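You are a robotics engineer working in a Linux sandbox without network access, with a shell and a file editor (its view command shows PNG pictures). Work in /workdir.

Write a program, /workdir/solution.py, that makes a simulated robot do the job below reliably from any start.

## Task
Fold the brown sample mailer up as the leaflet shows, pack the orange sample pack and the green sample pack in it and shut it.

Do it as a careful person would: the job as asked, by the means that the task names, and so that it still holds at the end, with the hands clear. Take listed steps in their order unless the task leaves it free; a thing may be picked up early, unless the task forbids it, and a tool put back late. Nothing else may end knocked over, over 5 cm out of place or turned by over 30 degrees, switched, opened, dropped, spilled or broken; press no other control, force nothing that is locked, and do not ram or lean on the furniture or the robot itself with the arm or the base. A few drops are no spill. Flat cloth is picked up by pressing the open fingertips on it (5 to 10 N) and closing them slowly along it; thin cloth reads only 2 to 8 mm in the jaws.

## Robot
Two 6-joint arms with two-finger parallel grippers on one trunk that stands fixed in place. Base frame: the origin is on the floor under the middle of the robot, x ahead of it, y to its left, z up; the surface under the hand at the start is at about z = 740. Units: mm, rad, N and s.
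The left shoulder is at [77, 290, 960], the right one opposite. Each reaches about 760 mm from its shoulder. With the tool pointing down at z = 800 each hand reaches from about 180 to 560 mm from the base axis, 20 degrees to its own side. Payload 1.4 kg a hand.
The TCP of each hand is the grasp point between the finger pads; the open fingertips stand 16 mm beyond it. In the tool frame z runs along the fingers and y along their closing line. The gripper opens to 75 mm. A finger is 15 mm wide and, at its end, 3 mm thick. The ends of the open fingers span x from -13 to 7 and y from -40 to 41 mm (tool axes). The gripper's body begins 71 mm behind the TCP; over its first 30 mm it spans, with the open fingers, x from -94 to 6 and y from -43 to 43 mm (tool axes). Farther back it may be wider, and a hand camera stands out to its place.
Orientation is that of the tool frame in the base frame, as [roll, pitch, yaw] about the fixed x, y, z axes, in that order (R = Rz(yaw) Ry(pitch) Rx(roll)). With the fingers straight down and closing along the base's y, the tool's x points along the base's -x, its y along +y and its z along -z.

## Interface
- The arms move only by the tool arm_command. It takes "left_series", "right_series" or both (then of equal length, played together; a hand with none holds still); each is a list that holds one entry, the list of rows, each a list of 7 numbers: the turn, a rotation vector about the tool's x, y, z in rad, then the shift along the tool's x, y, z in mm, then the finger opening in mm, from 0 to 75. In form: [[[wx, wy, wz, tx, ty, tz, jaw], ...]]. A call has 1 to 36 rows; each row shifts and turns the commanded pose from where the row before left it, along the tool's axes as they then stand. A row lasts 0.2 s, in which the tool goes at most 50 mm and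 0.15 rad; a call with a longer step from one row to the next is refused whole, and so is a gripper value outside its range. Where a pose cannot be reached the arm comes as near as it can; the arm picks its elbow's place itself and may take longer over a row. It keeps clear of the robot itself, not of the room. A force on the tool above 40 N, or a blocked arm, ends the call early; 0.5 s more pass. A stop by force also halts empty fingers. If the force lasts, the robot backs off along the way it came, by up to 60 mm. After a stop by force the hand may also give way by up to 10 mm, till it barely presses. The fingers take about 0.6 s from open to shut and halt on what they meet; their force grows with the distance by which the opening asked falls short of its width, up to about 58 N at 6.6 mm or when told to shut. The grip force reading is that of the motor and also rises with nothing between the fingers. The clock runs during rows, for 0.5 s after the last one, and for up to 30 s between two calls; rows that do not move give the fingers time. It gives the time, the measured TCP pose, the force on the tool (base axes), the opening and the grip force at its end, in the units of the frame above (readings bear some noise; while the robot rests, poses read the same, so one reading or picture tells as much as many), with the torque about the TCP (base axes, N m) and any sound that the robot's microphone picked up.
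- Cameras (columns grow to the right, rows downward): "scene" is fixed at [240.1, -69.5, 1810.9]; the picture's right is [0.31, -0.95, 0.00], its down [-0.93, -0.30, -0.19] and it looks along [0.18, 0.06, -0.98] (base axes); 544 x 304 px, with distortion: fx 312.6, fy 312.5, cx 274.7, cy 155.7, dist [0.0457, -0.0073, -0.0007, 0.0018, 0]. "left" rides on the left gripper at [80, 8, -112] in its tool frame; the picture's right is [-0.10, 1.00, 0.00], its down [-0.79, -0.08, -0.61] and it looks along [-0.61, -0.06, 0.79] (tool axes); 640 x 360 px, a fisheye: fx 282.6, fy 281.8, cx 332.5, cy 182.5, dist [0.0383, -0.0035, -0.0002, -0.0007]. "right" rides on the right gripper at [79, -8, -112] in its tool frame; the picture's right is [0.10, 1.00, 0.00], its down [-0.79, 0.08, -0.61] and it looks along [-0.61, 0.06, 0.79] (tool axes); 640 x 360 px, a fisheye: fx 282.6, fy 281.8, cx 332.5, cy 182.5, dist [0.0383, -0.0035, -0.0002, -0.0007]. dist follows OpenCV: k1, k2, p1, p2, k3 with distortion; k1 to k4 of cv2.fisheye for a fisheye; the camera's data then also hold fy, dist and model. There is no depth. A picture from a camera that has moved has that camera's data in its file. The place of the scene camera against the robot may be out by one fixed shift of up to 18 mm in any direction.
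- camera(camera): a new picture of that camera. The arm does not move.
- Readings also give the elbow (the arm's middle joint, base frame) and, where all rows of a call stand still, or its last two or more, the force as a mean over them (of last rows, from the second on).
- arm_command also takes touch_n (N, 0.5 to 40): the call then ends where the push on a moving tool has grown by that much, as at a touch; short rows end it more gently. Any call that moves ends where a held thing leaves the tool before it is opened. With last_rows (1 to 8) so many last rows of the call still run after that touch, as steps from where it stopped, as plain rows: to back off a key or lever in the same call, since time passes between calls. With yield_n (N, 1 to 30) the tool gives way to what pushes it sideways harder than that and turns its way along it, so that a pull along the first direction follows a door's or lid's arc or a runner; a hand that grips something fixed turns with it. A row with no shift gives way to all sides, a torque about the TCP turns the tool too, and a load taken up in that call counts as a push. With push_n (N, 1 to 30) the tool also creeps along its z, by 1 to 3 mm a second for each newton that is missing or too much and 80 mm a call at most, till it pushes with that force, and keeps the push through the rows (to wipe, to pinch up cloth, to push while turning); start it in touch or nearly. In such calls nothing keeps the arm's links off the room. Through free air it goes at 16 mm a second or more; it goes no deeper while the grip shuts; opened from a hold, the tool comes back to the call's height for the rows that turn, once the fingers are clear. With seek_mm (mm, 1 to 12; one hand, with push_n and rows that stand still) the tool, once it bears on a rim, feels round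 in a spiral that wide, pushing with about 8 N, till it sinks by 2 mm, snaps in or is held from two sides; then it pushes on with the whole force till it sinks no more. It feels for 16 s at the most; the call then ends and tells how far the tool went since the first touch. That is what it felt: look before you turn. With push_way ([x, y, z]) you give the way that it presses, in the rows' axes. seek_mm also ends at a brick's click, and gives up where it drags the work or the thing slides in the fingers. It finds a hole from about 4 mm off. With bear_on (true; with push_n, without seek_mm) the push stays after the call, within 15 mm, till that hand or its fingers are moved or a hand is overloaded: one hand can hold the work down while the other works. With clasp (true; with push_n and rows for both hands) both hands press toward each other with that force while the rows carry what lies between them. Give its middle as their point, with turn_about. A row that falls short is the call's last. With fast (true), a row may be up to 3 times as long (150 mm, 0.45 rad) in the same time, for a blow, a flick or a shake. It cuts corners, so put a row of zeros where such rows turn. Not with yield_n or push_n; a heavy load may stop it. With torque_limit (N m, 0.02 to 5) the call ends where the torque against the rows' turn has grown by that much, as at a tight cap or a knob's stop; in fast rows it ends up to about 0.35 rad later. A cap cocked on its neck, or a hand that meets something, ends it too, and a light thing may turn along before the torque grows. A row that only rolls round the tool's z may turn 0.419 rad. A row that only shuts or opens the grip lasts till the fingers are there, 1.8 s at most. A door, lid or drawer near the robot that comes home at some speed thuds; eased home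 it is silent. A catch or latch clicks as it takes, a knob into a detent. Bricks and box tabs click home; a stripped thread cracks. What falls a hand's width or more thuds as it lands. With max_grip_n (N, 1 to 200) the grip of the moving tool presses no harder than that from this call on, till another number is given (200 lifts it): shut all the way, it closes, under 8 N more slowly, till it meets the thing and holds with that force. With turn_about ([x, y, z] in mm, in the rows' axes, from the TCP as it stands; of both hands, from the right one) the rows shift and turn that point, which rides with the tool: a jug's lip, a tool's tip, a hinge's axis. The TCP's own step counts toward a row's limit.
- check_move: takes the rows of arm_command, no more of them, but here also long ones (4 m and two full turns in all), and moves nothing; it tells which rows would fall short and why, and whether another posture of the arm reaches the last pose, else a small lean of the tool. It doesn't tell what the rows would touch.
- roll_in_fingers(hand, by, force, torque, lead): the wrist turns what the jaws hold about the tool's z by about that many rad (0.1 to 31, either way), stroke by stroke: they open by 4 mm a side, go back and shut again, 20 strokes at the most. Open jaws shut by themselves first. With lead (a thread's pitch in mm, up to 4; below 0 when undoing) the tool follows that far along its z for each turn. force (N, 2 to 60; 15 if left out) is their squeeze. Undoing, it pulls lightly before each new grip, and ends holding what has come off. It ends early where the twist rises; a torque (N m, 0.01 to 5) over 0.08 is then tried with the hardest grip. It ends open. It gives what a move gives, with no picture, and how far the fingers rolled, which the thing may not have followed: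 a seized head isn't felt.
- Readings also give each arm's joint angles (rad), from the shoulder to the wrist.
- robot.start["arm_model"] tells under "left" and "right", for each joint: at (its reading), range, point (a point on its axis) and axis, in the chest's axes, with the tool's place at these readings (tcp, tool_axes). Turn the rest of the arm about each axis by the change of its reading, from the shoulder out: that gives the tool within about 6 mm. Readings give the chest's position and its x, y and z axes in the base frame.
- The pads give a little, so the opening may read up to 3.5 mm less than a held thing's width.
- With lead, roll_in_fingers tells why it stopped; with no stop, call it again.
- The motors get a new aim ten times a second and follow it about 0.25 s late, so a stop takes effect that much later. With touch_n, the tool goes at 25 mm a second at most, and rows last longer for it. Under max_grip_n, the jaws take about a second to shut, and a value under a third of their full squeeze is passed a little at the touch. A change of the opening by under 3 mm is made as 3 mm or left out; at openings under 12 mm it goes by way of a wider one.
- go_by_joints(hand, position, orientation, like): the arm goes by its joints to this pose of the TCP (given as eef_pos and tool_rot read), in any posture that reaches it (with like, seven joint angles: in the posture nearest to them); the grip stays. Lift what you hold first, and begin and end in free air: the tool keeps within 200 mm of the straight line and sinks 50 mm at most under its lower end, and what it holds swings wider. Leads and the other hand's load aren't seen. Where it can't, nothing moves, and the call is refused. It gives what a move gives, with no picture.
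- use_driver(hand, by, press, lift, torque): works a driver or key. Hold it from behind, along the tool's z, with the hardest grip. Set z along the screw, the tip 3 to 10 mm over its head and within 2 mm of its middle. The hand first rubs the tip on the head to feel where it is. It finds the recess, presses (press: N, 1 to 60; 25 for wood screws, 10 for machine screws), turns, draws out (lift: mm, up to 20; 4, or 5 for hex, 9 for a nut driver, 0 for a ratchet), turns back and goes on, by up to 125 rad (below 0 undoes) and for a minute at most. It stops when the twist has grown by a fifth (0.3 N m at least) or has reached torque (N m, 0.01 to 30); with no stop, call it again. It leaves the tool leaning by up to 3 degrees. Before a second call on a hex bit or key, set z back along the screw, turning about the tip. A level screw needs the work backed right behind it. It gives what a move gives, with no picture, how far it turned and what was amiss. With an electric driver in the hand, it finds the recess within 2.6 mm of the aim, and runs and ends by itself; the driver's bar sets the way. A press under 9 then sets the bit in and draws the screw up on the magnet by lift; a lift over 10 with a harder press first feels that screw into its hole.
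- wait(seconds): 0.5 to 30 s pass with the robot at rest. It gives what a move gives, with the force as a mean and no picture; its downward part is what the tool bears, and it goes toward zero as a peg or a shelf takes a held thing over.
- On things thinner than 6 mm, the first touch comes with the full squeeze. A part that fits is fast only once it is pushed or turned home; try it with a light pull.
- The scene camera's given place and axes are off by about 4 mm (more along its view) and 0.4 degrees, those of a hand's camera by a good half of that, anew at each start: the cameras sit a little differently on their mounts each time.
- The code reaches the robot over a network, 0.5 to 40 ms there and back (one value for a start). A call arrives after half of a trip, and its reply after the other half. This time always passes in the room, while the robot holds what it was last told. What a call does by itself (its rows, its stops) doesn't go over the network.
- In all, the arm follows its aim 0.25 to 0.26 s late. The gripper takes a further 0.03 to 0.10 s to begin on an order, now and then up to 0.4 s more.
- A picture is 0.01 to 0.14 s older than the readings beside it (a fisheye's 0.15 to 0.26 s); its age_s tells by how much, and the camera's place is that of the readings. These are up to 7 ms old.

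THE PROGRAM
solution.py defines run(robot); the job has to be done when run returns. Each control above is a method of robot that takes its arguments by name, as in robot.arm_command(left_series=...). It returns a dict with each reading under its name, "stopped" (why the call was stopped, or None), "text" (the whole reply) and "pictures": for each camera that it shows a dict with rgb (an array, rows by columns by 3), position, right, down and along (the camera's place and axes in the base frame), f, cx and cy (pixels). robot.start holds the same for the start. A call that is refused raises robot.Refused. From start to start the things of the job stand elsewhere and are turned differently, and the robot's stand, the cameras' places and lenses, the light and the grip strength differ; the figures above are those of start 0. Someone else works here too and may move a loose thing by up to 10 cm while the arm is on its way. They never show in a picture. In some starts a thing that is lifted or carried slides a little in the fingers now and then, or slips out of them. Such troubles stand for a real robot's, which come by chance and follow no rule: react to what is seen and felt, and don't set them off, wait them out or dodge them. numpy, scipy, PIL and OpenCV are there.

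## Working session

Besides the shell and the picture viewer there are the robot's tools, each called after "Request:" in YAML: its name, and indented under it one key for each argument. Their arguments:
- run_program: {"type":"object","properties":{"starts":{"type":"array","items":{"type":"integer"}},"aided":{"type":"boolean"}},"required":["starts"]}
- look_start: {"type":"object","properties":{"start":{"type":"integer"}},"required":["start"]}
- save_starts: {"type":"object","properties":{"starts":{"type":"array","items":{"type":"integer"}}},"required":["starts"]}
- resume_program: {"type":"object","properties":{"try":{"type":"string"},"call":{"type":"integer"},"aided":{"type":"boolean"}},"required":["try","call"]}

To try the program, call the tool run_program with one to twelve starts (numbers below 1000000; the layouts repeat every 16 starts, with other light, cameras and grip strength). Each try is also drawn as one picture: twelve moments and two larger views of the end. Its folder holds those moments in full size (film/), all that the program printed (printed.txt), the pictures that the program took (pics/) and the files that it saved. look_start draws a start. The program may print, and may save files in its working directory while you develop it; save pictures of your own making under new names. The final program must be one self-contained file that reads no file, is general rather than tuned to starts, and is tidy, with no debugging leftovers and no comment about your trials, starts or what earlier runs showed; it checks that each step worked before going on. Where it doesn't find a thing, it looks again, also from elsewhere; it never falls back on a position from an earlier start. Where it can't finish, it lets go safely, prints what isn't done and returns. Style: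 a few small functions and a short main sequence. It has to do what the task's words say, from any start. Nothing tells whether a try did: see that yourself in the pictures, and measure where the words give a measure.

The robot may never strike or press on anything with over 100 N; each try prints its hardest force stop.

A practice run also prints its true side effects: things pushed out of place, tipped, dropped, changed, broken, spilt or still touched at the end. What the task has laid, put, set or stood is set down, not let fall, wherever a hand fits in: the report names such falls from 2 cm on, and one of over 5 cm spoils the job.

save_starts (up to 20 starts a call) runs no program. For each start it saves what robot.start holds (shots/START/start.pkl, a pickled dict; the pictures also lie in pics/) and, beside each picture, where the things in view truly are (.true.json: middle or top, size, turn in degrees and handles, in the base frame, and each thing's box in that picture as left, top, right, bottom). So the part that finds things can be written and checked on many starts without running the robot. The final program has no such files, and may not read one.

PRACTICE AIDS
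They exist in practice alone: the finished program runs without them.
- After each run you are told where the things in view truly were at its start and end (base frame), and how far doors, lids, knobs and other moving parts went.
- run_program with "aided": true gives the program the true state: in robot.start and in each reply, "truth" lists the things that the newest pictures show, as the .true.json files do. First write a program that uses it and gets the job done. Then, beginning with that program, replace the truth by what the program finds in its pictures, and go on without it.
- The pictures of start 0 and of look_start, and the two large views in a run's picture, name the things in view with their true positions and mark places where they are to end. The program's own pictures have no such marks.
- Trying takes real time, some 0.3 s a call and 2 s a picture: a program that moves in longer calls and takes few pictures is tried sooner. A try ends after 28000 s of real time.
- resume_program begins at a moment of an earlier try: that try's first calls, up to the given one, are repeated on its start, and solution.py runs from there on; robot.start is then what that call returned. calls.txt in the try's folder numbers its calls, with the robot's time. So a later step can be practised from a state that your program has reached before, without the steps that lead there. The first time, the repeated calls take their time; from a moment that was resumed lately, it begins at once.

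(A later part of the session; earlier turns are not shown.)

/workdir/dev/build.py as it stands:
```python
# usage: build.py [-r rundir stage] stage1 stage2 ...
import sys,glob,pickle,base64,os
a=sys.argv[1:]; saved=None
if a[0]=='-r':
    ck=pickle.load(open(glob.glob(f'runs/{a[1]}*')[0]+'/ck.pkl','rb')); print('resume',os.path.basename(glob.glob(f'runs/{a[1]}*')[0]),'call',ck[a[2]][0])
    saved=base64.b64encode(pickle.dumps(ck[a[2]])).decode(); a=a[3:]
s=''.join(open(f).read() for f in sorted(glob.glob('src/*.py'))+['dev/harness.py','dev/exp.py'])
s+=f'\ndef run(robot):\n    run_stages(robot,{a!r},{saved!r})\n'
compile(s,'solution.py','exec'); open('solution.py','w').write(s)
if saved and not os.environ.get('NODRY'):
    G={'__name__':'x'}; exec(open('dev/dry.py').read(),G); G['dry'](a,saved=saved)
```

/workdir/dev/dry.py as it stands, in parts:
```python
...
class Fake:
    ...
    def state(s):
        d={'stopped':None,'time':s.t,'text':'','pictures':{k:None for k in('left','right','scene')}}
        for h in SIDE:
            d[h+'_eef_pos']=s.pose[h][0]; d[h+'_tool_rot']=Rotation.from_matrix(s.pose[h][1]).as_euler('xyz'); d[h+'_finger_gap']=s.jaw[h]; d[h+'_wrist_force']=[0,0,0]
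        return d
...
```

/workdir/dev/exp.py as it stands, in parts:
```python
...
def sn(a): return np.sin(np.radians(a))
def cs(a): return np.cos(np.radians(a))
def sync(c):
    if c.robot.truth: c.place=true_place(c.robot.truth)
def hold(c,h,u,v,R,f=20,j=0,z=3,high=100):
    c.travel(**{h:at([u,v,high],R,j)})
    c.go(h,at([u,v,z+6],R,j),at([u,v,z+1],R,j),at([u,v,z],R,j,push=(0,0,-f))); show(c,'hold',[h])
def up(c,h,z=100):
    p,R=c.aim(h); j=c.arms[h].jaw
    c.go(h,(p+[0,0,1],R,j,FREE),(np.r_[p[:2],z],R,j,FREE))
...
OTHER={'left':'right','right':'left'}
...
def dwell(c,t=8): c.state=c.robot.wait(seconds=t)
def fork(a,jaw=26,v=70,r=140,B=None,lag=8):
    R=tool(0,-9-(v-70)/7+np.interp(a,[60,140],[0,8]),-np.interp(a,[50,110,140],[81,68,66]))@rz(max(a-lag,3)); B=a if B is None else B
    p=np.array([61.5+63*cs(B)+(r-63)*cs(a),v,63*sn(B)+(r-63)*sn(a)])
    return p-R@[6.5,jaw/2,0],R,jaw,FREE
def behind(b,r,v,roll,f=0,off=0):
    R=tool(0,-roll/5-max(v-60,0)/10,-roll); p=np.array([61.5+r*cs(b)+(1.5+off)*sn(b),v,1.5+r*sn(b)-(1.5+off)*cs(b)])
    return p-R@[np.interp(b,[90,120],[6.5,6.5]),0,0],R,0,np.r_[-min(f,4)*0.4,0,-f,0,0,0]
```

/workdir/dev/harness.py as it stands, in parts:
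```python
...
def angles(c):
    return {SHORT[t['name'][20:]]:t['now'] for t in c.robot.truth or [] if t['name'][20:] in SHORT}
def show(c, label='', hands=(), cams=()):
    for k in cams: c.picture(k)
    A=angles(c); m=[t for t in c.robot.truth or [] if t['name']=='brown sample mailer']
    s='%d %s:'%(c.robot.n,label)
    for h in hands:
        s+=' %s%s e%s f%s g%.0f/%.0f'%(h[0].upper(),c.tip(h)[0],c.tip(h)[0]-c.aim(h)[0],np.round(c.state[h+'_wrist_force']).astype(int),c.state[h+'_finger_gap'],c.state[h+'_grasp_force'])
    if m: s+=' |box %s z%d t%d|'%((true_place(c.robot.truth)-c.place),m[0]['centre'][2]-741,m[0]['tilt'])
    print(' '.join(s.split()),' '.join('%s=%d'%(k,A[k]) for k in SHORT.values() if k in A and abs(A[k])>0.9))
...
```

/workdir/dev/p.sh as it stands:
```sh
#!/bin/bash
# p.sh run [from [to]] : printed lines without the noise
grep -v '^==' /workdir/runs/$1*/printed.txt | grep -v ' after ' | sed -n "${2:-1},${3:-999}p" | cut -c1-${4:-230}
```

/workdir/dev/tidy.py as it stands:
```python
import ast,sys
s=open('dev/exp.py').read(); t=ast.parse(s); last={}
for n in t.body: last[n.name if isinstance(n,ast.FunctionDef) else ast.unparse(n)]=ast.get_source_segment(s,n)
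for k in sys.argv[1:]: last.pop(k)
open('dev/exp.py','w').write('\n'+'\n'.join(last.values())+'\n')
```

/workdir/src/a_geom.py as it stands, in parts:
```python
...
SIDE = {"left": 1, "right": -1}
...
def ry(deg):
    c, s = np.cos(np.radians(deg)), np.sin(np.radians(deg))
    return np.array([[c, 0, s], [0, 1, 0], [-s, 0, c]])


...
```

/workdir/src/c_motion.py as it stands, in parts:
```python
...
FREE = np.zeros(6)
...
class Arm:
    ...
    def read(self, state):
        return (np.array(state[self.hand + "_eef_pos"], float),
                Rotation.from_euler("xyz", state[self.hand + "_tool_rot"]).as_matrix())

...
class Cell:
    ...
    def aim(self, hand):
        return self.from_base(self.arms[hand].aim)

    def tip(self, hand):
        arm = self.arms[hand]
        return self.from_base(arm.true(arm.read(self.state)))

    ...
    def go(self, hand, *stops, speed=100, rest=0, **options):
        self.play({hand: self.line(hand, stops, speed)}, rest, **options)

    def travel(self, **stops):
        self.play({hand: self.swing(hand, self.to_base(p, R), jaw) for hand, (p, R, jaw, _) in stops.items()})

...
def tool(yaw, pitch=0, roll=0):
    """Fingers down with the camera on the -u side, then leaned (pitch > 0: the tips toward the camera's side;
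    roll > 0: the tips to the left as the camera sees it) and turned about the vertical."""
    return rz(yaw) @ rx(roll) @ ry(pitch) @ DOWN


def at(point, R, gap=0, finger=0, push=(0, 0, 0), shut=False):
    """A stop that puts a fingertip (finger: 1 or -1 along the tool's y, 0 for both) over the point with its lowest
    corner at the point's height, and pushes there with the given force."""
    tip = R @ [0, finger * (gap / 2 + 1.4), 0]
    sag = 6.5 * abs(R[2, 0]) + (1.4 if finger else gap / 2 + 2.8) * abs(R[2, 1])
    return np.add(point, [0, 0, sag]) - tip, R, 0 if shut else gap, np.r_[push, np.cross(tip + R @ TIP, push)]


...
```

Request:
resume_program:
  try: "057_start15"
  call: 95
  aided: true

```text
start 15: the program ran to its end; ended at 200 s after 20 calls; force stops 0; side effects: none; picture: runs/062_start15/film.png
truly, at the start (base frame, mm): brown sample mailer middle [391.0, 93.0, 741.0], turned -108.0 degrees; orange sample pack middle [458.0, 483.0, 749.0], turned 11.0 degrees; brown sample mailer inside top [394.0, 92.0, 743.0], turned -108.0 degrees; green sample pack middle [363.0, -279.0, 749.0], turned 155.0 degrees; brown sample mailer right inner wall middle [331.0, -96.0, 741.0], turned to 0.0 degrees (shut 90.0, open 0.0); brown sample mailer right wall top middle [341.0, -64.0, 741.0], turned to 0.0 degrees (shut 90.0, open 0.0); brown sample mailer right outer wall middle [352.0, -31.0, 741.0], turned to 0.0 degrees (shut 90.0, open 0.0); brown sample mailer left front ear middle [340.0, 238.0, 741.0], turned to -0.0 degrees (shut 90.0, open 0.0); brown sample mailer right front ear middle [266.0, 4.0, 741.0], turned to -0.0 degrees (shut 90.0, open 0.0); brown sample mailer right back ear middle [441.0, -51.0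, 741.0], turned to 0.0 degrees (shut 90.0, open 0.0); brown sample mailer left outer wall middle [430.0, 217.0, 741.0], turned to 0.0 degrees (shut 90.0, open 0.0); brown sample mailer front wall middle [302.0, 121.0, 741.0], turned to 0.0 degrees (shut 90.0, open 0.0); brown sample mailer left wall top middle [440.0, 251.0, 741.0], turned to 0.0 degrees (shut 90.0, open 0.0); brown sample mailer left inner wall middle [451.0, 283.0, 741.0], turned to 0.0 degrees (shut 90.0, open 0.0); brown sample mailer right lid wing middle [534.0, -68.0, 741.0], turned to 0.0 degrees (shut 90.0, open 0.0); brown sample mailer left back ear middle [515.0, 183.0, 741.0], turned to 0.0 degrees (shut 90.0, open 0.0)
truly, at the end (base frame, mm): brown sample mailer middle [396.0, 29.0, 742.0], turned -93.0 degrees; orange sample pack middle [458.0, 483.0, 749.0], turned 11.0 degrees; brown sample mailer inside top [400.0, 28.0, 743.0], turned -93.0 degrees; green sample pack middle [363.0, -279.0, 749.0], turned 155.0 degrees; brown sample mailer right inner wall middle [387.0, -170.0, 749.0], turned to 13.4 degrees (shut 90.0, open 0.0); brown sample mailer right lid wing middle [435.0, -84.0, 864.0], turned to 0.0 degrees (shut 90.0, open 0.0); brown sample mailer right wall top middle [388.0, -136.0, 741.0], turned to -0.0 degrees (shut 90.0, open 0.0); brown sample mailer right outer wall middle [390.0, -101.0, 742.0], turned to -0.0 degrees (shut 90.0, open 0.0); brown sample mailer right front ear middle [299.0, -90.0, 748.0], turned to 1.3 degrees (shut 90.0, open 0.0); brown sample mailer right back ear middle [465.0, -91.0, 774.0], turned to -38.9 degrees (shut 90.0, open 0.0); brown sample mailer left lid wing middle [445.0, 137.0, 864.0], turned to 1.3 degrees (shut 90.0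, open 0.0); brown sample mailer left back ear middle [476.0, 141.0, 774.0], turned to -38.9 degrees (shut 90.0, open 0.0); brown sample mailer lid middle [440.0, 27.0, 863.0], turned to 1.1 degrees (shut 90.0, open 0.0); brown sample mailer tuck flap middle [427.0, 27.0, 950.0], turned to 0.1 degrees (shut 90.0, open 0.0); brown sample mailer back wall middle [453.0, 26.0, 773.0], turned to 97.4 degrees (shut 90.0, open 0.0); brown sample mailer front wall middle [304.0, 33.0, 748.0], turned to 11.2 degrees (shut 90.0, open 0.0)
truly, parts that move: brown sample mailer right inner wall turns from 90 (shut) to 0 (open) degrees: 0 at the start, 0 to 13.4 on the way, 13.4 at the end; brown sample mailer right wall top turns from 90 (shut) to 0 (open) degrees: 0 at the start, -0.2 to 0 on the way, -0 at the end; brown sample mailer right outer wall turns from 90 (shut) to 0 (open) degrees: 0 at the start, -0.1 to 2.4 on the way, -0 at the end; brown sample mailer left front ear turns from 90 (shut) to 0 (open) degrees: -0 at the start, -0 to 0.1 on the way, 0.1 at the end; brown sample mailer right front ear turns from 90 (shut) to 0 (open) degrees: -0 at the start, -0 to 1.6 on the way, 1.3 at the end; brown sample mailer right back ear turns from 90 (shut) to 0 (open) degrees: 0 at the start, -72.9 to 1 on the way, -38.9 at the end; brown sample mailer left outer wall turns from 90 (shut) to 0 (open) degrees: 0 at the start, 0 to 0.6 on the way, 0.5 at the end; brown sample mailer front wall turns from 90 (shut) to 0 (open) degrees: 0 at the start, 0 to 11.2 on the way, 11.2 at the end
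== back2 call 95 t 163.1
98 hold: R[ -27.4 -160. 0.1] e[-7.4 -4. -7.4] f[-5 -7 28] g57/0 |box [-0.6 0.3 0. ] z1 t1| Ri=13 F=11 B=45 lid=1 Lw=2
100 behind: L[235. 57.2 116.5] e[ 4.6 0.5 -1.7] f[-6 0 1] g0/41 |box [0. 0. 0.] z4 t2| Ro=2 Ri=13 F=11 B=38 RFe=1 RBe=1 Lw=1
102 over: L[-54.4 21.1 121.4] e[-3.3 1.1 -1.6] f[ 3 -2 1] g0/41 |box [0. 0. 0.] z1 t0| Ri=13 F=11 B=130 RFe=1 lid=8 Lw=1
104 slid: L[ 19.2 -23.5 38.8] e[-10.4 6.4 -0.9] f[-3 3 10] g0/42 |box [0. 0. 0.] z0 t0| Ri=13 F=11 B=140 RFe=1 LBe=-6 RBe=-6 lid=1 Lw=1
106 145: L[ 15.5 -23.7 33.7] e[-9.1 6.3 -0.2] f[ 2 4 18] g0/41 |box [0. 0. 0.] z0 t0| Ri=13 F=11 B=144 RFe=1 LBe=-16 RBe=-16 lid=1 Lw=1
108 155: L[ 11. -22.8 27.5] e[-8.6 7.2 1.6] f[ 2 3 25] g0/42 |box [0. 0. 0.] z0 t0| Ri=13 F=11 B=148 RFe=1 LBe=-26 RBe=-26 lid=1 Lw=1
110 dwelt: L[ 8.3 -23.2 19.7] e[-11.4 6.7 -6.2] f[ 0 0 11] g0/41 |box [0. 0. 0.] z0 t0| Ri=13 F=11 B=160 RFe=1 LBe=-72 RBe=-72 lid=1 Lw=1
113 out: |box [-1. 0.3 0.5] z1 t0| Ri=13 F=11 B=97 RFe=1 LBe=-38 RBe=-38 lid=1 Lw=1
115 after back2: |box [-1. 0.3 0.5] z1 t0| Ri=13 F=11 B=97 RFe=1 LBe=-38 RBe=-38 lid=1 Lw=1
```

```bash
cd /workdir && cat >> dev/exp.py <<'EOF'
def front1(c):
    sync(c); h='right'; v=-25; R=tool(90,-35,-12); c.angles.update(back=97)
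    c.travel(right=at([-135,v,50],R),left=at([100,260,150],tool(-45,-35))); c.travel(left=at([-20,200,130],tool(-80,-35)))
    hold(c,'left',15,45,ry(-12)@tool(-85,-35),22,high=70); sync(c)
    def arc(a,f=5):
        w=np.clip((a-60)/40,0,1); r=62-12*w
        return at([-61.5-r*cs(a)-4*sn(a),v,max(1,1.5+r*sn(a)-14*(1-w)-2*cs(a)*w)],R,push=f*np.array([(1-w+w*sn(a))*min(1,5/f),0,w*cs(a)]))
    c.go(h,at([-131,v,10],R)); c.go(h,at([-131,v,2],R),*[arc(a,np.interp(a,[140,155],[5,14])) for a in np.arange(10,156,5)],speed=40); show(c,'over',[h],[h])
    dwell(c,4); show(c,'over',[h],[h]); dwell(c,4); show(c,'over',[h],[h])
    c.go(h,*[(arc(a)[0]-[8,0,-8],R,0,FREE) for a in np.arange(145,65,-10)],speed=80); show(c,'out',[h],[h]); c.angles.update(front=92)
    up(c,h)
def front_ear(c,h,top=153):
    s=SIDE[h]; R=tool(-88*s,-45); sync(c)
    def P(e,r=40,j=75,z=16,off=0):
        return np.array([-61.5+r*sn(e)-(off+1.5)*cs(e)-2.7*(e<90),s*(94.8+r*cs(e)+(off+1.5)*sn(e)),z])-R@[-6.5,s*j/2,0],R,j,FREE
    c.travel(**{h:P(-60,75,0,90)}); c.go(h,P(-60,70,0),P(-45,52,0),P(-20,42,20),P(0,40,40))
    c.go(h,*[P(e,40,np.interp(e,[0,60,100,top],[40,70,70,40*sn(top)+3.5])) for e in np.linspace(0,top,15)],speed=60,rest=3); show(c,'ear',[h],[h]); dwell(c,6)
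    c.go(h,*[P(e,40,70,off=3) for e in (130,110,90,70)],P(60,60,70,100)); show(c,'out',[],[h]); c.angles[h+' front ear']=90
def back_ear(c,h,top=156):
    s=SIDE[h]; sync(c)
    def P(e,r=42,z=16,off=0):
        w=np.interp(e,[0,70],[0,1]); R=ry(-15*w)@tool(-(88-18*w)*s,-50)
        return np.array([61.5-r*sn(e)+(off+4.2)*cs(e),s*(94.8+r*cs(e)+(off+1.5)*sn(e)),z])-R@[-6.5,0,0],R,0,FREE
    c.travel(**{h:P(10,100,60)}); c.go(h,P(-40,95,40),P(-60,70),P(-45,55),P(-20,44))
    c.go(h,*[P(e) for e in np.linspace(0,top,15)],speed=60,rest=3); show(c,'ear',[h],[h]); dwell(c,6)
    c.go(h,*[P(e,off=3) for e in (130,110,90,70)],P(60,80,90)); show(c,'out',[],[h]); c.angles[h+' back ear']=90
def ears(c,h):
    if h=='left': up(c,h,120); c.travel(**{h:at([-30,170*SIDE[h],110],tool(-85*SIDE[h],-45))}); anchor(c,OTHER[h])
    front_ear(c,h); back_ear(c,h)
def anchor(c,h):
    hold(c,h,-12,35*SIDE[h],tool(0,-28,-8*SIDE[h]),20,70,high=130); sync(c)
EOF
python3 dev/build.py -r 062 back2 front1 "ears(c,'right')" "ears(c,'left')"
```

```text
resume 062_start15 call 115
hold {lbody:tuck: -26, lbody:lid: -2, lbody:left wing: 2}
ear {rfin:front: 0, rfin:right front ear: -3}
ear {table: 2, rbody:lid: 1, rfin:right back ear: -4, rbody:right wing: 1}
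out {table: 2}
hold {lbody:lid: -1, lbody:tuck: -25, lbody:left wing: 2, rfin:front: 2, rfin:right front ear: 0, rfin:right wing: -2, rbody:tuck: -6}
ear {lfin:front: 0, lfin:left front ear: -3}
ear {table: 2, lfin:left back ear: -3, lbody:left wing: 1, lbody:lid: 1}
out {table: 2}
time 103
```

```bash
cd /workdir && cat >> dev/exp.py <<'EOF'
def front1(c):
    sync(c); hold(c,'right',-18,-156,tool(88,-45),22,58,high=70); sync(c)
    h='left'; v=-25; R=tool(-90,-35,12); c.angles.update(back=97)
    c.travel(left=at([-30,240,150],tool(-45,-35))); c.travel(left=at([-135,v,50],R))
    def arc(a,f=5):
        w=np.clip((a-60)/40,0,1); r=62-12*w
        return at([-61.5-r*cs(a)-4*sn(a),v,max(1,1.5+r*sn(a)-14*(1-w)-2*cs(a)*w)],R,push=f*np.array([(1-w+w*sn(a))*min(1,4/f),0,w*cs(a)]))
    c.go(h,at([-131,v,10],R)); c.go(h,at([-131,v,2],R),*[arc(a,np.interp(a,[140,155],[5,14])) for a in np.arange(10,156,5)],speed=40); show(c,'over',[h],[h])
    dwell(c,4); show(c,'over',[h],[h]); dwell(c,4); show(c,'over',[h],[h])
    c.go(h,*[(arc(a)[0]-[8,0,-8],R,0,FREE) for a in np.arange(145,65,-10)],speed=80); show(c,'out',[h],[h]); c.angles.update(front=92)
    up(c,h)
def ears(c,h):
    if h=='right': anchor(c,'left'); up(c,h,100)
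    front_ear(c,h); back_ear(c,h)
def anchor(c,h):
    s=SIDE[h]; c.travel(**{h:at([-40,130*s,130],tool(-40*s,-35),70)})
    hold(c,h,-12,35*s,tool(0,-28,-8*s),20,70,high=110); sync(c)
EOF
python3 dev/build.py -r 062 back2 front1 "ears(c,'left')" "ears(c,'right')"
```

```text
resume 062_start15 call 115
over {lbody:tuck: 2}
ear {lfin:front: 0, lfin:left front ear: -3}
ear {table: 2, lfin:left back ear: -3, lbody:left wing: 1, lbody:lid: 1}
out {table: 2}
hold {lfin:front: 2, lfin:left front ear: 0}
ear {rfin:front: 0, rfin:right front ear: -3}
ear {table: 2, rbody:lid: 1, rfin:right back ear: -4, rbody:right wing: 1}
out {table: 2}
time 102
```

Request:
resume_program:
  try: "062_start15"
  call: 115
  aided: true

```text
start 15: the program ran to its end; ended at 300 s after 44 calls; force stops 1, the hardest at 40 N; side effects: sample mailer is still touched; sample mailer right back ear is still touched; sample mailer right inner is still touched; picture: runs/063_start15/film.png
truly, at the start (base frame, mm): brown sample mailer middle [391.0, 93.0, 741.0], turned -108.0 degrees; orange sample pack middle [458.0, 483.0, 749.0], turned 11.0 degrees; brown sample mailer inside top [394.0, 92.0, 743.0], turned -108.0 degrees; green sample pack middle [363.0, -279.0, 749.0], turned 155.0 degrees; brown sample mailer right inner wall middle [331.0, -96.0, 741.0], turned to 0.0 degrees (shut 90.0, open 0.0); brown sample mailer right wall top middle [341.0, -64.0, 741.0], turned to 0.0 degrees (shut 90.0, open 0.0); brown sample mailer right outer wall middle [352.0, -31.0, 741.0], turned to 0.0 degrees (shut 90.0, open 0.0); brown sample mailer left front ear middle [340.0, 238.0, 741.0], turned to -0.0 degrees (shut 90.0, open 0.0); brown sample mailer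 right front ear middle [266.0, 4.0, 741.0], turned to -0.0 degrees (shut 90.0, open 0.0); brown sample mailer right back ear middle [441.0, -51.0, 741.0], turned to 0.0 degrees (shut 90.0, open 0.0); brown sample mailer left outer wall middle [430.0, 217.0, 741.0], turned to 0.0 degrees (shut 90.0, open 0.0); brown sample mailer front wall middle [302.0, 121.0, 741.0], turned to 0.0 degrees (shut 90.0, open 0.0); brown sample mailer left wall top middle [440.0, 251.0, 741.0], turned to 0.0 degrees (shut 90.0, open 0.0); brown sample mailer left inner wall middle [451.0, 283.0, 741.0], turned to 0.0 degrees (shut 90.0, open 0.0); brown sample mailer right lid wing middle [534.0, -68.0, 741.0], turned to 0.0 degrees (shut 90.0, open 0.0); brown sample mailer left back ear middle [515.0, 183.0, 741.0], turned to 0.0 degrees (shut 90.0, open 0.0)
truly, at the end (base frame, mm): brown sample mailer middle [376.0, 66.0, 741.0], turned -98.0 degrees; orange sample pack middle [458.0, 483.0, 749.0], turned 11.0 degrees; brown sample mailer inside top [380.0, 65.0, 743.0], turned -98.0 degrees; green sample pack middle [363.0, -279.0, 749.0], turned 155.0 degrees; brown sample mailer right back ear middle [440.0, -15.0, 772.0], turned to 150.5 degrees (shut 90.0, open 0.0); brown sample mailer right outer wall middle [358.0, -63.0, 741.0], turned to -0.0 degrees (shut 90.0, open 0.0); brown sample mailer back wall middle [460.0, 54.0, 763.0], turned to 42.8 degrees (shut 90.0, open 0.0); brown sample mailer left front ear middle [342.0, 169.0, 780.0], turned to 86.4 degrees (shut 90.0, open 0.0); brown sample mailer right wall top middle [353.0, -97.0, 742.0], turned to 0.0 degrees (shut 90.0, open 0.0); brown sample mailer front wall middle [303.0, 77.0, 770.0], turned to 65.5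 degrees (shut 90.0, open 0.0); brown sample mailer left outer wall middle [395.0, 195.0, 742.0], turned to 0.0 degrees (shut 90.0, open 0.0); brown sample mailer right lid wing middle [470.0, -58.0, 845.0], turned to 14.4 degrees (shut 90.0, open 0.0); brown sample mailer right front ear middle [308.0, -35.0, 779.0], turned to 56.6 degrees (shut 90.0, open 0.0); brown sample mailer left back ear middle [475.0, 175.0, 764.0], turned to 6.1 degrees (shut 90.0, open 0.0); brown sample mailer right inner wall middle [348.0, -130.0, 749.0], turned to 14.6 degrees (shut 90.0, open 0.0); brown sample mailer left wall top middle [400.0, 229.0, 742.0], turned to 0.9 degrees (shut 90.0, open 0.0)
truly, parts that move: brown sample mailer right inner wall turns from 90 (shut) to 0 (open) degrees: 0 at the start, 0 to 14.6 on the way, 14.6 at the end; brown sample mailer right wall top turns from 90 (shut) to 0 (open) degrees: 0 at the start, -0.2 to 0.9 on the way, 0 at the end; brown sample mailer right outer wall turns from 90 (shut) to 0 (open) degrees: 0 at the start, -0.1 to 2.4 on the way, -0 at the end; brown sample mailer left front ear turns from 90 (shut) to 0 (open) degrees: -0 at the start, -0.2 to 147.2 on the way, 86.4 at the end; brown sample mailer right front ear turns from 90 (shut) to 0 (open) degrees: -0 at the start, -0.3 to 101.5 on the way, 56.6 at the end; brown sample mailer right back ear turns from 90 (shut) to 0 (open) degrees: 0 at the start, -72.9 to 150.7 on the way, 150.5 at the end; brown sample mailer left outer wall turns from 90 (shut) to 0 (open) degrees: 0 at the start, -7.7 to 0.8 on the way, 0 at the end; brown sample mailer front wall turns from 90 (shut) to 0 (open) degrees: 0 at the start, 0 to 116.4 on the way, 65.5 at the end
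 8] g0/42 |box [11.1 -1.4 -3.1] z1 t0| Ri=13 F=113 B=96 RBe=-38 lid=1
124 over: L[-49.8 -8.4 8.1] e[-31.9 16.6 -20.6] f[-5 0 4] g0/41 |box [11.1 -1.4 -3.1] z1 t0| Ri=13 F=104 B=96 RBe=-38 lid=1
126 over: L[-49.7 -8.4 8.1] e[-31.8 16.6 -20.6] f[-6 -1 4] g0/41 |box [11.1 -1.4 -3.1] z1 t0| Ri=13 F=104 B=96 RBe=-38 lid=1
128 out: L[-89.8 -22.3 58.4] e[-1.5 2.7 -2. ] f[ 3 -2 -1] g0/42 |box [11.6 -1.1 -3.3] z1 t0| Ri=13 F=65 B=96 RBe=-38 lid=1
130 after front1: |box [11.5 -1.1 -3.3] z1 t0| Ri=13 F=65 B=96 RBe=-38 lid=1 Lw=1
== ears(c,'left') call 130 t 230.7
134 ear: L[-53.1 71.6 6.1] e[-0.1 7.6 -5.3] f[0 4 4] g21/1 |box [-0.5 0.1 0.2] z1 t0| Li=13 Ri=13 F=85 LFe=147 LBe=-38 RBe=-38
137 out: |box [ 0.1 -0.2 -0.3] z1 t0| Li=13 Ri=13 LFe=86 LBe=-38 RBe=-38 Lw=1
141 ear: L[71.2 92.3 17.3] e[30.7 31.4 6.5] f[ 4 25 11] g0/42 |box [-2.4 -3.5 1. ] z4 t2| Lo=-7 Lt=2 Li=13 Ro=1 Ri=13 B=101 LFe=86 LBe=37 RBe=-38 Lw=118
144 out: |box [-24. 4. 8.] z1 t0| Lt=1 Li=13 Ri=13 LFe=86 LBe=6 RBe=-38 Lw=69 Rw=9
145 after ears(c,'left'): |box [-24. 4. 8.] z1 t0| Lt=1 Li=13 Ri=13 LFe=86 LBe=6 RBe=-38 Lw=69 Rw=9
== ears(c,'right') call 145 t 266.9
148 hold: L[-17.7 50. 2.1] e[-5.7 15. -9.2] f[-2 1 23] g70/0 |box [-20.5 4. 6.9] z0 t0| Lt=1 Ri=12 F=65 B=32 LFe=86 LBe=6 RBe=-2 Lw=91
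153 ear: R[-63.6 -76.2 6. ] e[-10.7 -12.2 -5.4] f[ -6 -18 15] g22/2 |box [ 2. 18.5 0.1] z0 t0| Lt=1 Ri=12 F=76 B=34 LFe=89 RFe=101 LBe=6 lid=69 Lw=110
156 out: |box [-1. 20.5 -1.7] z0 t0| Lt=1 Ri=12 F=65 B=33 LFe=86 RFe=56 LBe=6 lid=68 Lw=107
  [call 159 stopped: stopped in row 18 (left hand): the force on the tool passed it]
(' in name else name+'(c)')
    ~~~~^^^^^^^^^^^^^^^^^^^^^^^^^^^^^^^^^^^^^
  File "<string>", line 1, in <module>
  File "solution.py", line 732, in ears
    front_ear(c,h); back_ear(c,h)
                    ~~~~~~~~^^^^^
  File "solution.py", line 712, in back_ear
    c.go(h,*[P(e) for e in np.linspace(0,top,15)],speed=60,rest=3); show(c,'ear',[h],[h]); dwell(c,6)
    ~~~~^^^^^^^^^^^^^^^^^^^^^^^^^^^^^^^^^^^^^^^^^^^^^^^^^^^^^^^^^^
  File "solution.py", line 420, in go
    self.play({hand: self.line(hand, stops, speed)}, rest, **options)
    ~~~~~~~~~^^^^^^^^^^^^^^^^^^^^^^^^^^^^^^^^^^^^^^^^^^^^^^^^^^^^^^^^
  File "solution.py", line 415, in play
    raise Failed("a move was stopped: " + stop)
<run_path>.Failed: a move was stopped: stopped in row 18 (left hand): the force on the tool passed its limit at 40 N (the readings are from after the stop); the commanded pose is now the measured one
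```

```bash
cd /workdir && cat >> dev/exp.py <<'EOF'
def front1(c):
    c.angles.update(back=46); c.go('left',fork(40,40),fork(40,40,170)); up(c,'right',40); sync(c)
    hold(c,'right',25,-45,tool(90,-35),24,high=40); sync(c)
    h='left'; v=25; R=tool(-90,-35,12)
    c.travel(left=at([0,240,130],tool(-45,-35))); c.travel(left=at([-135,v+30,50],R))
    def arc(a,f=5):
        w=np.clip((a-60)/40,0,1); r=62-14*w
        return at([-61.5-r*cs(a)-4*sn(a),v,max(1,1.5+r*sn(a)-14*(1-w)-2*cs(a)*w)],R,push=f*np.array([(1-w+w*sn(a))*min(1,5/f),0,w*cs(a)]))
    c.go(h,at([-131,v,10],R)); c.go(h,at([-131,v,2],R),*[arc(a,np.interp(a,[143,157],[5,14])) for a in np.arange(12,158,5)],speed=40); show(c,'over',[h],[h])
    dwell(c,4); show(c,'over',[h],[h]); dwell(c,4); show(c,'over',[h],[h])
    c.go(h,*[(arc(a)[0]-[8,0,-8],R,0,FREE) for a in np.arange(145,65,-10)],speed=80); show(c,'out',[h],[h]); c.angles.update(front=92)
    up(c,h); c.travel(left=at([0,240,130],tool(-45,-35)))
def back2(c):
    h='right'; up(c,h,70); R=tool(88,-45); c.angles.update(back=48)
    sync(c); hold(c,h,-14,-156,R,22,50,high=70); sync(c); h='left'
    c.travel(left=behind(42,205,150,78)); c.go(h,behind(36,200,110,78),behind(36,200,55,78))
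    c.go(h,*[behind(b,np.interp(b,[90,135],[200,170]),np.interp(b,[100,135],[55,20]),np.interp(b,[50,85,130],[78,65,12])) for b in range(40,136,5)],speed=110); show(c,'over',[h],[h]); c.angles.update(back=135)
    c.go(h,behind(136,90,-20,12,2),behind(137,52,-30,12,4),speed=60,rest=2); show(c,'slid',[h],[h])
    c.go(h,*[behind(b,50,-30,12,np.interp(b,[137,150],[4,13])) for b in (140,145,150,153)],speed=30,rest=2); show(c,153,[h],[h]); c.angles.update(back=153)
    dwell(c,4); show(c,'dwelt',[h],[h]); dwell(c,4); show(c,'dwelt',[h],[h]); c.angles.update(back=92)
    c.go(h,behind(135,60,-30,12),behind(130,170,20,12),*[behind(b,200,55,np.interp(b,[50,85,130],[78,65,12])) for b in range(120,69,-10)],behind(70,200,150,65),speed=150); show(c,'out',[],['left','scene'])
def back_ear(c,h,top=156):
    s=SIDE[h]; sync(c)
    def P(e,r=44,z=24,off=0):
        R=tool(0,-np.interp(e,[60,120],[18,24]),-72*s)
        return np.array([61.5-r*sn(e)+(off+1.5)*cs(e),s*(94.8+r*cs(e)+(off+1.5)*sn(e)),z])-R@[np.interp(e,[90,120],[6.5,-6.5]),0,0],R,0,FREE
    c.travel(**{h:P(10,110,70)}); c.go(h,P(-35,95),P(-62,72),P(-50,55),P(-20,46))
    c.go(h,*[P(e) for e in np.linspace(0,top,15)],speed=60,rest=3); show(c,'ear',[h],[h]); dwell(c,6)
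    c.go(h,*[P(e,off=3) for e in (130,110,90,70)],P(40,80,50)); show(c,'out',[],[h]); c.angles[h+' back ear']=90
EOF
python3 dev/tidy.py; python3 dev/build.py -r 057 back1 front1 back2 "ears(c,'left')" "ears(c,'right')"
```

```text
resume 057_start15 call 95
over {lfin:tuck: -3}
slid {lfin:back: 2, lfin:lid: 2}
153 {lfin:back: -3, lcam:tuck: 2}
out {lfin:back: 1, lbody:lid: -28, lbody:tuck: -30, lfin:tuck: -3}
ear {lfin:left wing: 0, lfin:front: 0, lfin:left front ear: -3}
ear {lfin:back: 2, lfin:left back ear: -7}
out {lfin:left back ear: -3}
hold {lfin:front: 2, lfin:left front ear: 0}
ear {rfin:front: 0, rfin:right front ear: -3}
ear {rfin:back: 2, rfin:right back ear: -7}
out {rfin:right back ear: -3}
time 148
```

```bash
cd /workdir && sed -i "s/    c.travel(\*\*{h:P(-60,75,0,90)})/    c.travel(**{h:at([0,240*s,130],tool(-45*s,-35))}); c.travel(**{h:P(-60,75,0,90)})/; s/hold(c,h,-12,35\*s,tool(0,-28,-8\*s)/hold(c,h,-10,25*s,tool(0,-28,-4*s)/" dev/exp.py; NODRY=1 python3 dev/build.py -r 057 back1 front1 back2 "ears(c,'left')" "ears(c,'right')"
```

```text
resume 057_start15 call 95
```

Request:
resume_program:
  try: "057_start15"
  call: 95
  aided: true

```text
start 15: the program ran to its end; ended at 246 s after 41 calls; force stops 1, the hardest at 53 N; side effects: sample mailer left front ear is still touched; sample mailer right roll is still touched; sample mailer left side is still touched; picture: runs/064_start15/film.png
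truly, at the start (base frame, mm): brown sample mailer middle [391.0, 93.0, 741.0], turned -108.0 degrees; orange sample pack middle [458.0, 483.0, 749.0], turned 11.0 degrees; brown sample mailer inside top [394.0, 92.0, 743.0], turned -108.0 degrees; green sample pack middle [363.0, -279.0, 749.0], turned 155.0 degrees; brown sample mailer right inner wall middle [331.0, -96.0, 741.0], turned to 0.0 degrees (shut 90.0, open 0.0); brown sample mailer right wall top middle [341.0, -64.0, 741.0], turned to 0.0 degrees (shut 90.0, open 0.0); brown sample mailer right outer wall middle [352.0, -31.0, 741.0], turned to 0.0 degrees (shut 90.0, open 0.0); brown sample mailer left front ear middle [340.0, 238.0, 741.0], turned to -0.0 degrees (shut 90.0, open 0.0); brown sample mailer right front ear middle [266.0, 4.0, 741.0], turned to -0.0 degrees (shut 90.0, open 0.0); brown sample mailer right back ear middle [441.0, -51.0, 741.0], turned to 0.0 degrees (shut 90.0, open 0.0); brown sample mailer left outer wall middle [430.0, 217.0, 741.0], turned to 0.0 degrees (shut 90.0, open 0.0); brown sample mailer front wall middle [302.0, 121.0, 741.0], turned to 0.0 degrees (shut 90.0, open 0.0); brown sample mailer left wall top middle [440.0, 251.0, 741.0], turned to 0.0 degrees (shut 90.0, open 0.0); brown sample mailer left inner wall middle [451.0, 283.0, 741.0], turned to 0.0 degrees (shut 90.0, open 0.0); brown sample mailer right lid wing middle [534.0, -68.0, 741.0], turned to 0.0 degrees (shut 90.0, open 0.0); brown sample mailer left back ear middle [515.0, 183.0, 741.0], turned to 0.0 degrees (shut 90.0, open 0.0)
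truly, at the end (base frame, mm): brown sample mailer middle [401.0, 29.0, 744.0], turned -95.0 degrees; orange sample pack middle [458.0, 483.0, 749.0], turned 11.0 degrees; brown sample mailer inside top [405.0, 28.0, 745.0], turned -95.0 degrees; green sample pack middle [363.0, -279.0, 749.0], turned 155.0 degrees; brown sample mailer right wall top middle [388.0, -136.0, 741.0], turned to -0.4 degrees (shut 90.0, open 0.0); brown sample mailer right inner wall middle [386.0, -169.0, 748.0], turned to 13.4 degrees (shut 90.0, open 0.0); brown sample mailer left front ear middle [369.0, 149.0, 773.0], turned to 30.4 degrees (shut 90.0, open 0.0); brown sample mailer right outer wall middle [391.0, -101.0, 742.0], turned to 1.4 degrees (shut 90.0, open 0.0); brown sample mailer right front ear middle [336.0, -90.0, 770.0], turned to -0.7 degrees (shut 90.0, open 0.0); brown sample mailer left outer wall middle [412.0, 158.0, 744.0], turned to -5.7 degrees (shut 90.0, open 0.0); brown sample mailer left wall top middle [414.0, 193.0, 741.0], turned to 4.3 degrees (shut 90.0, open 0.0); brown sample mailer left inner wall middle [417.0, 226.0, 749.0], turned to 13.4 degrees (shut 90.0, open 0.0); brown sample mailer right back ear middle [466.0, -95.0, 773.0], turned to -36.2 degrees (shut 90.0, open 0.0); brown sample mailer right lid wing middle [441.0, -88.0, 864.0], turned to 0.0 degrees (shut 90.0, open 0.0); brown sample mailer front wall middle [347.0, 32.0, 774.0], turned to 102.5 degrees (shut 90.0, open 0.0); brown sample mailer left back ear middle [485.0, 139.0, 778.0], turned to -36.2 degrees (shut 90.0, open 0.0)
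truly, parts that move: brown sample mailer right inner wall turns from 90 (shut) to 0 (open) degrees: 0 at the start, 0 to 13.4 on the way, 13.4 at the end; brown sample mailer right wall top turns from 90 (shut) to 0 (open) degrees: 0 at the start, -0.4 to 0.1 on the way, -0.4 at the end; brown sample mailer right outer wall turns from 90 (shut) to 0 (open) degrees: 0 at the start, -0.1 to 2.1 on the way, 1.4 at the end; brown sample mailer left front ear turns from 90 (shut) to 0 (open) degrees: -0 at the start, -9.6 to 30.4 on the way, 30.4 at the end; brown sample mailer right front ear turns from 90 (shut) to 0 (open) degrees: -0 at the start, -9.6 to -0 on the way, -0.7 at the end; brown sample mailer right back ear turns from 90 (shut) to 0 (open) degrees: 0 at the start, -69.2 to 0 on the way, -36.2 at the end; brown sample mailer left outer wall turns from 90 (shut) to 0 (open) degrees: 0 at the start, -5.8 to 0.6 on the way, -5.7 at the end; brown sample mailer front wall turns from 90 (shut) to 0 (open) degrees: 0 at the start, 0 to 138.6 on the way, 102.5 at the end

104 over: L[-46.9 27.9 14.6] e[-28. 2.9 -11.7] f[-7 -3 13] g0/43 |box [ 1. 0. -0.] z0 t0| Ri=13 F=138 B=36 LFe=-9 RFe=-9
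106 over: L[-47.1 27.8 14.5] e[-28.2 2.8 -11.8] f[-6 -1 14] g0/43 |box [ 1. 0. -0.] z0 t0| Ri=13 F=138 B=36 LFe=-7 RFe=-7
108 over: L[-47.1 27.8 14.5] e[-28.2 2.8 -11.8] f[-6 -1 13] g0/44 |box [ 1. 0.3 -0.1] z0 t0| Ri=13 F=138 B=36 LFe=-7 RFe=-7
110 out: L[-89.7 27.8 57.5] e[-1.7 2.8 -2.1] f[ 2 -2 -1] g0/43 |box [ 1.5 0.3 -0.4] z0 t0| Ri=13 F=80 B=36
113 after front1: |box [ 1.6 0.3 -0.4] z0 t0| Li=13 Ri=13 F=80 B=36
== back2 call 113 t 199.6
116 hold: R[ -20.1 -161.4 1. ] e[-6.1 -5.4 -6.6] f[-5 -5 26] g50/0 |box [0.1 0.2 0.1] z1 t0| Li=13 Ri=13 F=80
120 over: L[-51.6 20.2 121.7] e[-0.5 0.1 -1.3] f[ 4 -1 0] g0/44 |box [-0.1 0.1 -0.1] z0 t0| Ri=13 F=80 B=130 lid=8 Lw=1
122 slid: L[ 19.9 -25.5 39.4] e[-11.1 4.5 1. ] f[-4 3 11] g0/43 |box [-0.1 0.1 -0.1] z0 t0| Ri=13 F=80 B=139 LBe=-4 RBe=-4 lid=1 Lw=1
124 153: L[ 12.5 -24.4 28.8] e[-11.7 5.5 3. ] f[ 2 4 27] g0/43 |box [-0.1 0.1 -0.1] z0 t0| Ri=13 F=80 B=146 LBe=-19 RBe=-19 lid=1 Lw=1
126 dwelt: L[ 10.1 -25.3 22.7] e[-14. 4.7 -3.1] f[-1 2 15] g0/42 |box [-0.1 0.1 -0.1] z0 t0| Ri=13 F=75 B=156 LBe=-56 RBe=-56 lid=-2
128 dwelt: L[ 9.1 -24.9 20.2] e[-15. 5.1 -5.6] f[ 0 0 11] g0/43 |box [-0.1 0.1 -0.1] z0 t0| Ri=13 F=69 B=159 LBe=-69 RBe=-69 lid=-4
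131 out: |box [-0.1 0.1 -0.1] z1 t0| Ri=13 F=69 B=96 LBe=-36 RBe=-36
132 after back2: |box [-0.1 0.1 -0.1] z1 t0| Ri=13 F=69 B=96 LBe=-36 RBe=-36
== ears(c,'left') call 132 t 236.0
  [call 136 stopped: stopped in row 10 (left hand): the force on the tool passed it]
 in <module>
  File "solution.py", line 622, in ears
    front_ear(c,h); back_ear(c,h)
    ~~~~~~~~~^^^^^
  File "solution.py", line 689, in front_ear
    c.go(h,*[P(e,40,np.interp(e,[0,60,100,top],[40,70,70,40*sn(top)+3.5])) for e in np.linspace(0,top,15)],speed=60,rest=3); show(c,'ear',[h],[h]); dwell(c,6)
    ~~~~^^^^^^^^^^^^^^^^^^^^^^^^^^^^^^^^^^^^^^^^^^^^^^^^^^^^^^^^^^^^^^^^^^^^^^^^^^^^^^^^^^^^^^^^^^^^^^^^^^^^^^^^^^^^^^^^^^^
  File "solution.py", line 420, in go
    self.play({hand: self.line(hand, stops, speed)}, rest, **options)
    ~~~~~~~~~^^^^^^^^^^^^^^^^^^^^^^^^^^^^^^^^^^^^^^^^^^^^^^^^^^^^^^^^
  File "solution.py", line 415, in play
    raise Failed("a move was stopped: " + stop)
<run_path>.Failed: a move was stopped: stopped in row 10 (left hand): the force on the tool passed its limit at 53 N (the readings are from after the stop); the commanded pose is now the measured one
```

```bash
cd /workdir && dev/p.sh 064 1 12 170
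```

```text
99 hold: R[ 16.9 -54.5 -5.2] e[ -8.1 -9.5 -11.9] f[-4 -3 29] g0/43 |box [-0. -0. 0.] z0 t0| Ri=13 F=11 B=37 Lw=1
104 over: L[-46.9 27.9 14.6] e[-28. 2.9 -11.7] f[-7 -3 13] g0/43 |box [ 1. 0. -0.] z0 t0| Ri=13 F=138 B=36 LFe=-9 RFe=-9
106 over: L[-47.1 27.8 14.5] e[-28.2 2.8 -11.8] f[-6 -1 14] g0/43 |box [ 1. 0. -0.] z0 t0| Ri=13 F=138 B=36 LFe=-7 RFe=-7
108 over: L[-47.1 27.8 14.5] e[-28.2 2.8 -11.8] f[-6 -1 13] g0/44 |box [ 1. 0.3 -0.1] z0 t0| Ri=13 F=138 B=36 LFe=-7 RFe=-7
110 out: L[-89.7 27.8 57.5] e[-1.7 2.8 -2.1] f[ 2 -2 -1] g0/43 |box [ 1.5 0.3 -0.4] z0 t0| Ri=13 F=80 B=36
116 hold: R[ -20.1 -161.4 1. ] e[-6.1 -5.4 -6.6] f[-5 -5 26] g50/0 |box [0.1 0.2 0.1] z1 t0| Li=13 Ri=13 F=80
120 over: L[-51.6 20.2 121.7] e[-0.5 0.1 -1.3] f[ 4 -1 0] g0/44 |box [-0.1 0.1 -0.1] z0 t0| Ri=13 F=80 B=130 lid=8 Lw=1
122 slid: L[ 19.9 -25.5 39.4] e[-11.1 4.5 1. ] f[-4 3 11] g0/43 |box [-0.1 0.1 -0.1] z0 t0| Ri=13 F=80 B=139 LBe=-4 RBe=-4 lid=1 Lw=1
124 153: L[ 12.5 -24.4 28.8] e[-11.7 5.5 3. ] f[ 2 4 27] g0/43 |box [-0.1 0.1 -0.1] z0 t0| Ri=13 F=80 B=146 LBe=-19 RBe=-19 lid=1 Lw=1
126 dwelt: L[ 10.1 -25.3 22.7] e[-14. 4.7 -3.1] f[-1 2 15] g0/42 |box [-0.1 0.1 -0.1] z0 t0| Ri=13 F=75 B=156 LBe=-56 RBe=-56 lid=-2
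128 dwelt: L[ 9.1 -24.9 20.2] e[-15. 5.1 -5.6] f[ 0 0 11] g0/43 |box [-0.1 0.1 -0.1] z0 t0| Ri=13 F=69 B=159 LBe=-69 RBe=-69 lid=-4
131 out: |box [-0.1 0.1 -0.1] z1 t0| Ri=13 F=69 B=96 LBe=-36 RBe=-36
```

```bash
cd /workdir && cat >> dev/exp.py <<'EOF'
def press_wall(c,h,P,top):
    for f in np.arange(8,24,0.8):
        c.go(h,P(top,f),speed=30)
        dz=c.tip(h)[0][2]+0.43*c.state[h+'_wrist_force'][2]-c.aim(h)[0][2]; print('%.0f'%dz,end=' ')
        if dz<1.5: break
    show(c,'pressed',[h],[h]); c.go(h,P(top,6)); dwell(c,7); show(c,'dwelt',[h],[h])
def front1(c,top=154):
    c.angles.update(back=95); up(c,'right',90); sync(c); R=ry(-14)@tool(88,-45)
    hold(c,'right',24,-55,R,24,high=70); sync(c)
    h='left'; v=32
    def P(a,f=4,off=0):
        w=np.clip((a-50)/40,0,1); r=62-11*w; R=tool(-90,-16,np.interp(a,[30,90,130,155],[12,42,42,25]))
        return at([-61.5-r*cs(a)-(3.5+off)*sn(a),v,max(1.5,1.5+r*sn(a)-14*(1-w)-(1.5+off)*cs(a)*w)],R,push=f*np.array([1-w+w*sn(a),0,w*cs(a)]))
    R=P(0)[1]; c.travel(left=at([0,240,130],tool(-45,-35))); c.travel(left=at([-135,v+30,50],R))
    c.go(h,at([-131,v,10],R)); c.go(h,at([-131,v,2],R),*[P(a) for a in np.arange(10,101,5)],speed=50); show(c,'up',[h],[h])
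    c.go(h,*[P(a) for a in np.arange(105,141,5)],speed=50); show(c,'over',[h],[h]); press_wall(c,h,P,top)
    c.go(h,*[P(a,0,8) for a in np.arange(145,75,-10)],speed=80); show(c,'out',[h],[h]); c.angles.update(front=92)
    up(c,h); up(c,'right',90)
def back2(c,top=153):
    h='right'; up(c,h,70); R=tool(88,-45); c.angles.update(back=48)
    sync(c); hold(c,h,-20,-156,R,22,58,high=70); sync(c); h='left'
    c.go(h,fork(40,40),fork(40,40,170),behind(42,205,150,78),behind(36,200,110,78),behind(36,200,55,78))
    c.go(h,*[behind(b,np.interp(b,[90,135],[200,170]),np.interp(b,[100,135],[55,20]),np.interp(b,[50,85,130],[78,65,12])) for b in range(40,136,5)],speed=110); c.angles.update(back=135)
    c.go(h,behind(136,90,-20,12,2),behind(137,52,-30,12,4),speed=60,rest=2); c.angles.update(back=153)
    press_wall(c,h,lambda b,f:behind(b,48,-30,12,f),top); c.angles.update(back=92)
    c.go(h,behind(135,60,-30,12),behind(130,170,20,12),*[behind(b,200,55,np.interp(b,[50,85,130],[78,65,12])) for b in range(120,69,-10)],behind(70,200,150,65),speed=150); show(c,'out',[],['left','scene'])
def ears(c,h):
    if h=='right': up(c,h,110); c.travel(right=at([-30,-200,130],tool(45,-35)))
    else: c.travel(left=at([-30,200,130],tool(-45,-35)))
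    anchor(c,OTHER[h]); front_ear(c,h); back_ear(c,h)
EOF
python3 dev/tidy.py; python3 dev/build.py -r 057 back1 back2 front1 "ears(c,'left')" "ears(c,'right')"
```

```text
resume 057_start15 call 95
-15 pressed {lfin:back: 2, lfin:lid: 2, lfin:tuck: -3}
dwelt {lfin:back: 2}
out {lbody:lid: -28, lbody:tuck: -30, lfin:tuck: -3}
hold {rbody:right wing: 1}
-9 end front1 {rbody:tuck: 2, rbody:right wing: -2}
hold {rfin:lid: -4, rfin:tuck: -9, rfin:right wing: -9}
ear {lfin:front: 0, lfin:left front ear: -3}
ear {lfin:back: 0, lfin:left back ear: -7}
out {lfin:left back ear: -4}
ear {rfin:front: 0, rfin:right front ear: -3}
ear {rfin:back: 0, rfin:right back ear: -7}
out {rfin:right back ear: -4}
time 158
```

```bash
cd /workdir && python3 - <<'EOF'
s=open('dev/exp.py').read()
s=s.replace("    up(c,h); up(c,'right',90)\n","    up(c,h); clear(c,'right')\n")
s=s.replace("""    if h=='right': up(c,h,110); c.travel(right=at([-30,-200,130],tool(45,-35)))
    else: c.travel(left=at([-30,200,130],tool(-45,-35)))
""","    clear(c,h)\n")
s+='''def clear(c,h):
    p,R=c.aim(h); j=c.arms[h].jaw; z=max(p[2],85)
    c.go(h,(p+[0,0,1],R,j,FREE),(np.array([min(p[0],0),p[1],z]),R,j,FREE),(np.array([-35,170*SIDE[h],z+30]),R,j,FREE),speed=150)
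'''
open('dev/exp.py','w').write(s)
EOF
python3 dev/build.py -r 057 back1 back2 front1 "ears(c,'left')" "ears(c,'right')" | grep -v '^ear'
```

```text
resume 057_start15 call 95
-15 pressed {lfin:back: 2, lfin:lid: 2, lfin:tuck: -3}
dwelt {lfin:back: 2}
out {lbody:lid: -28, lbody:tuck: -30, lfin:tuck: -3}
hold {rbody:right wing: 1}
-9 ear {lfin:front: 0, lfin:left front ear: -3}
out {lfin:left back ear: -4}
out {rfin:right back ear: -4}
time 159
```

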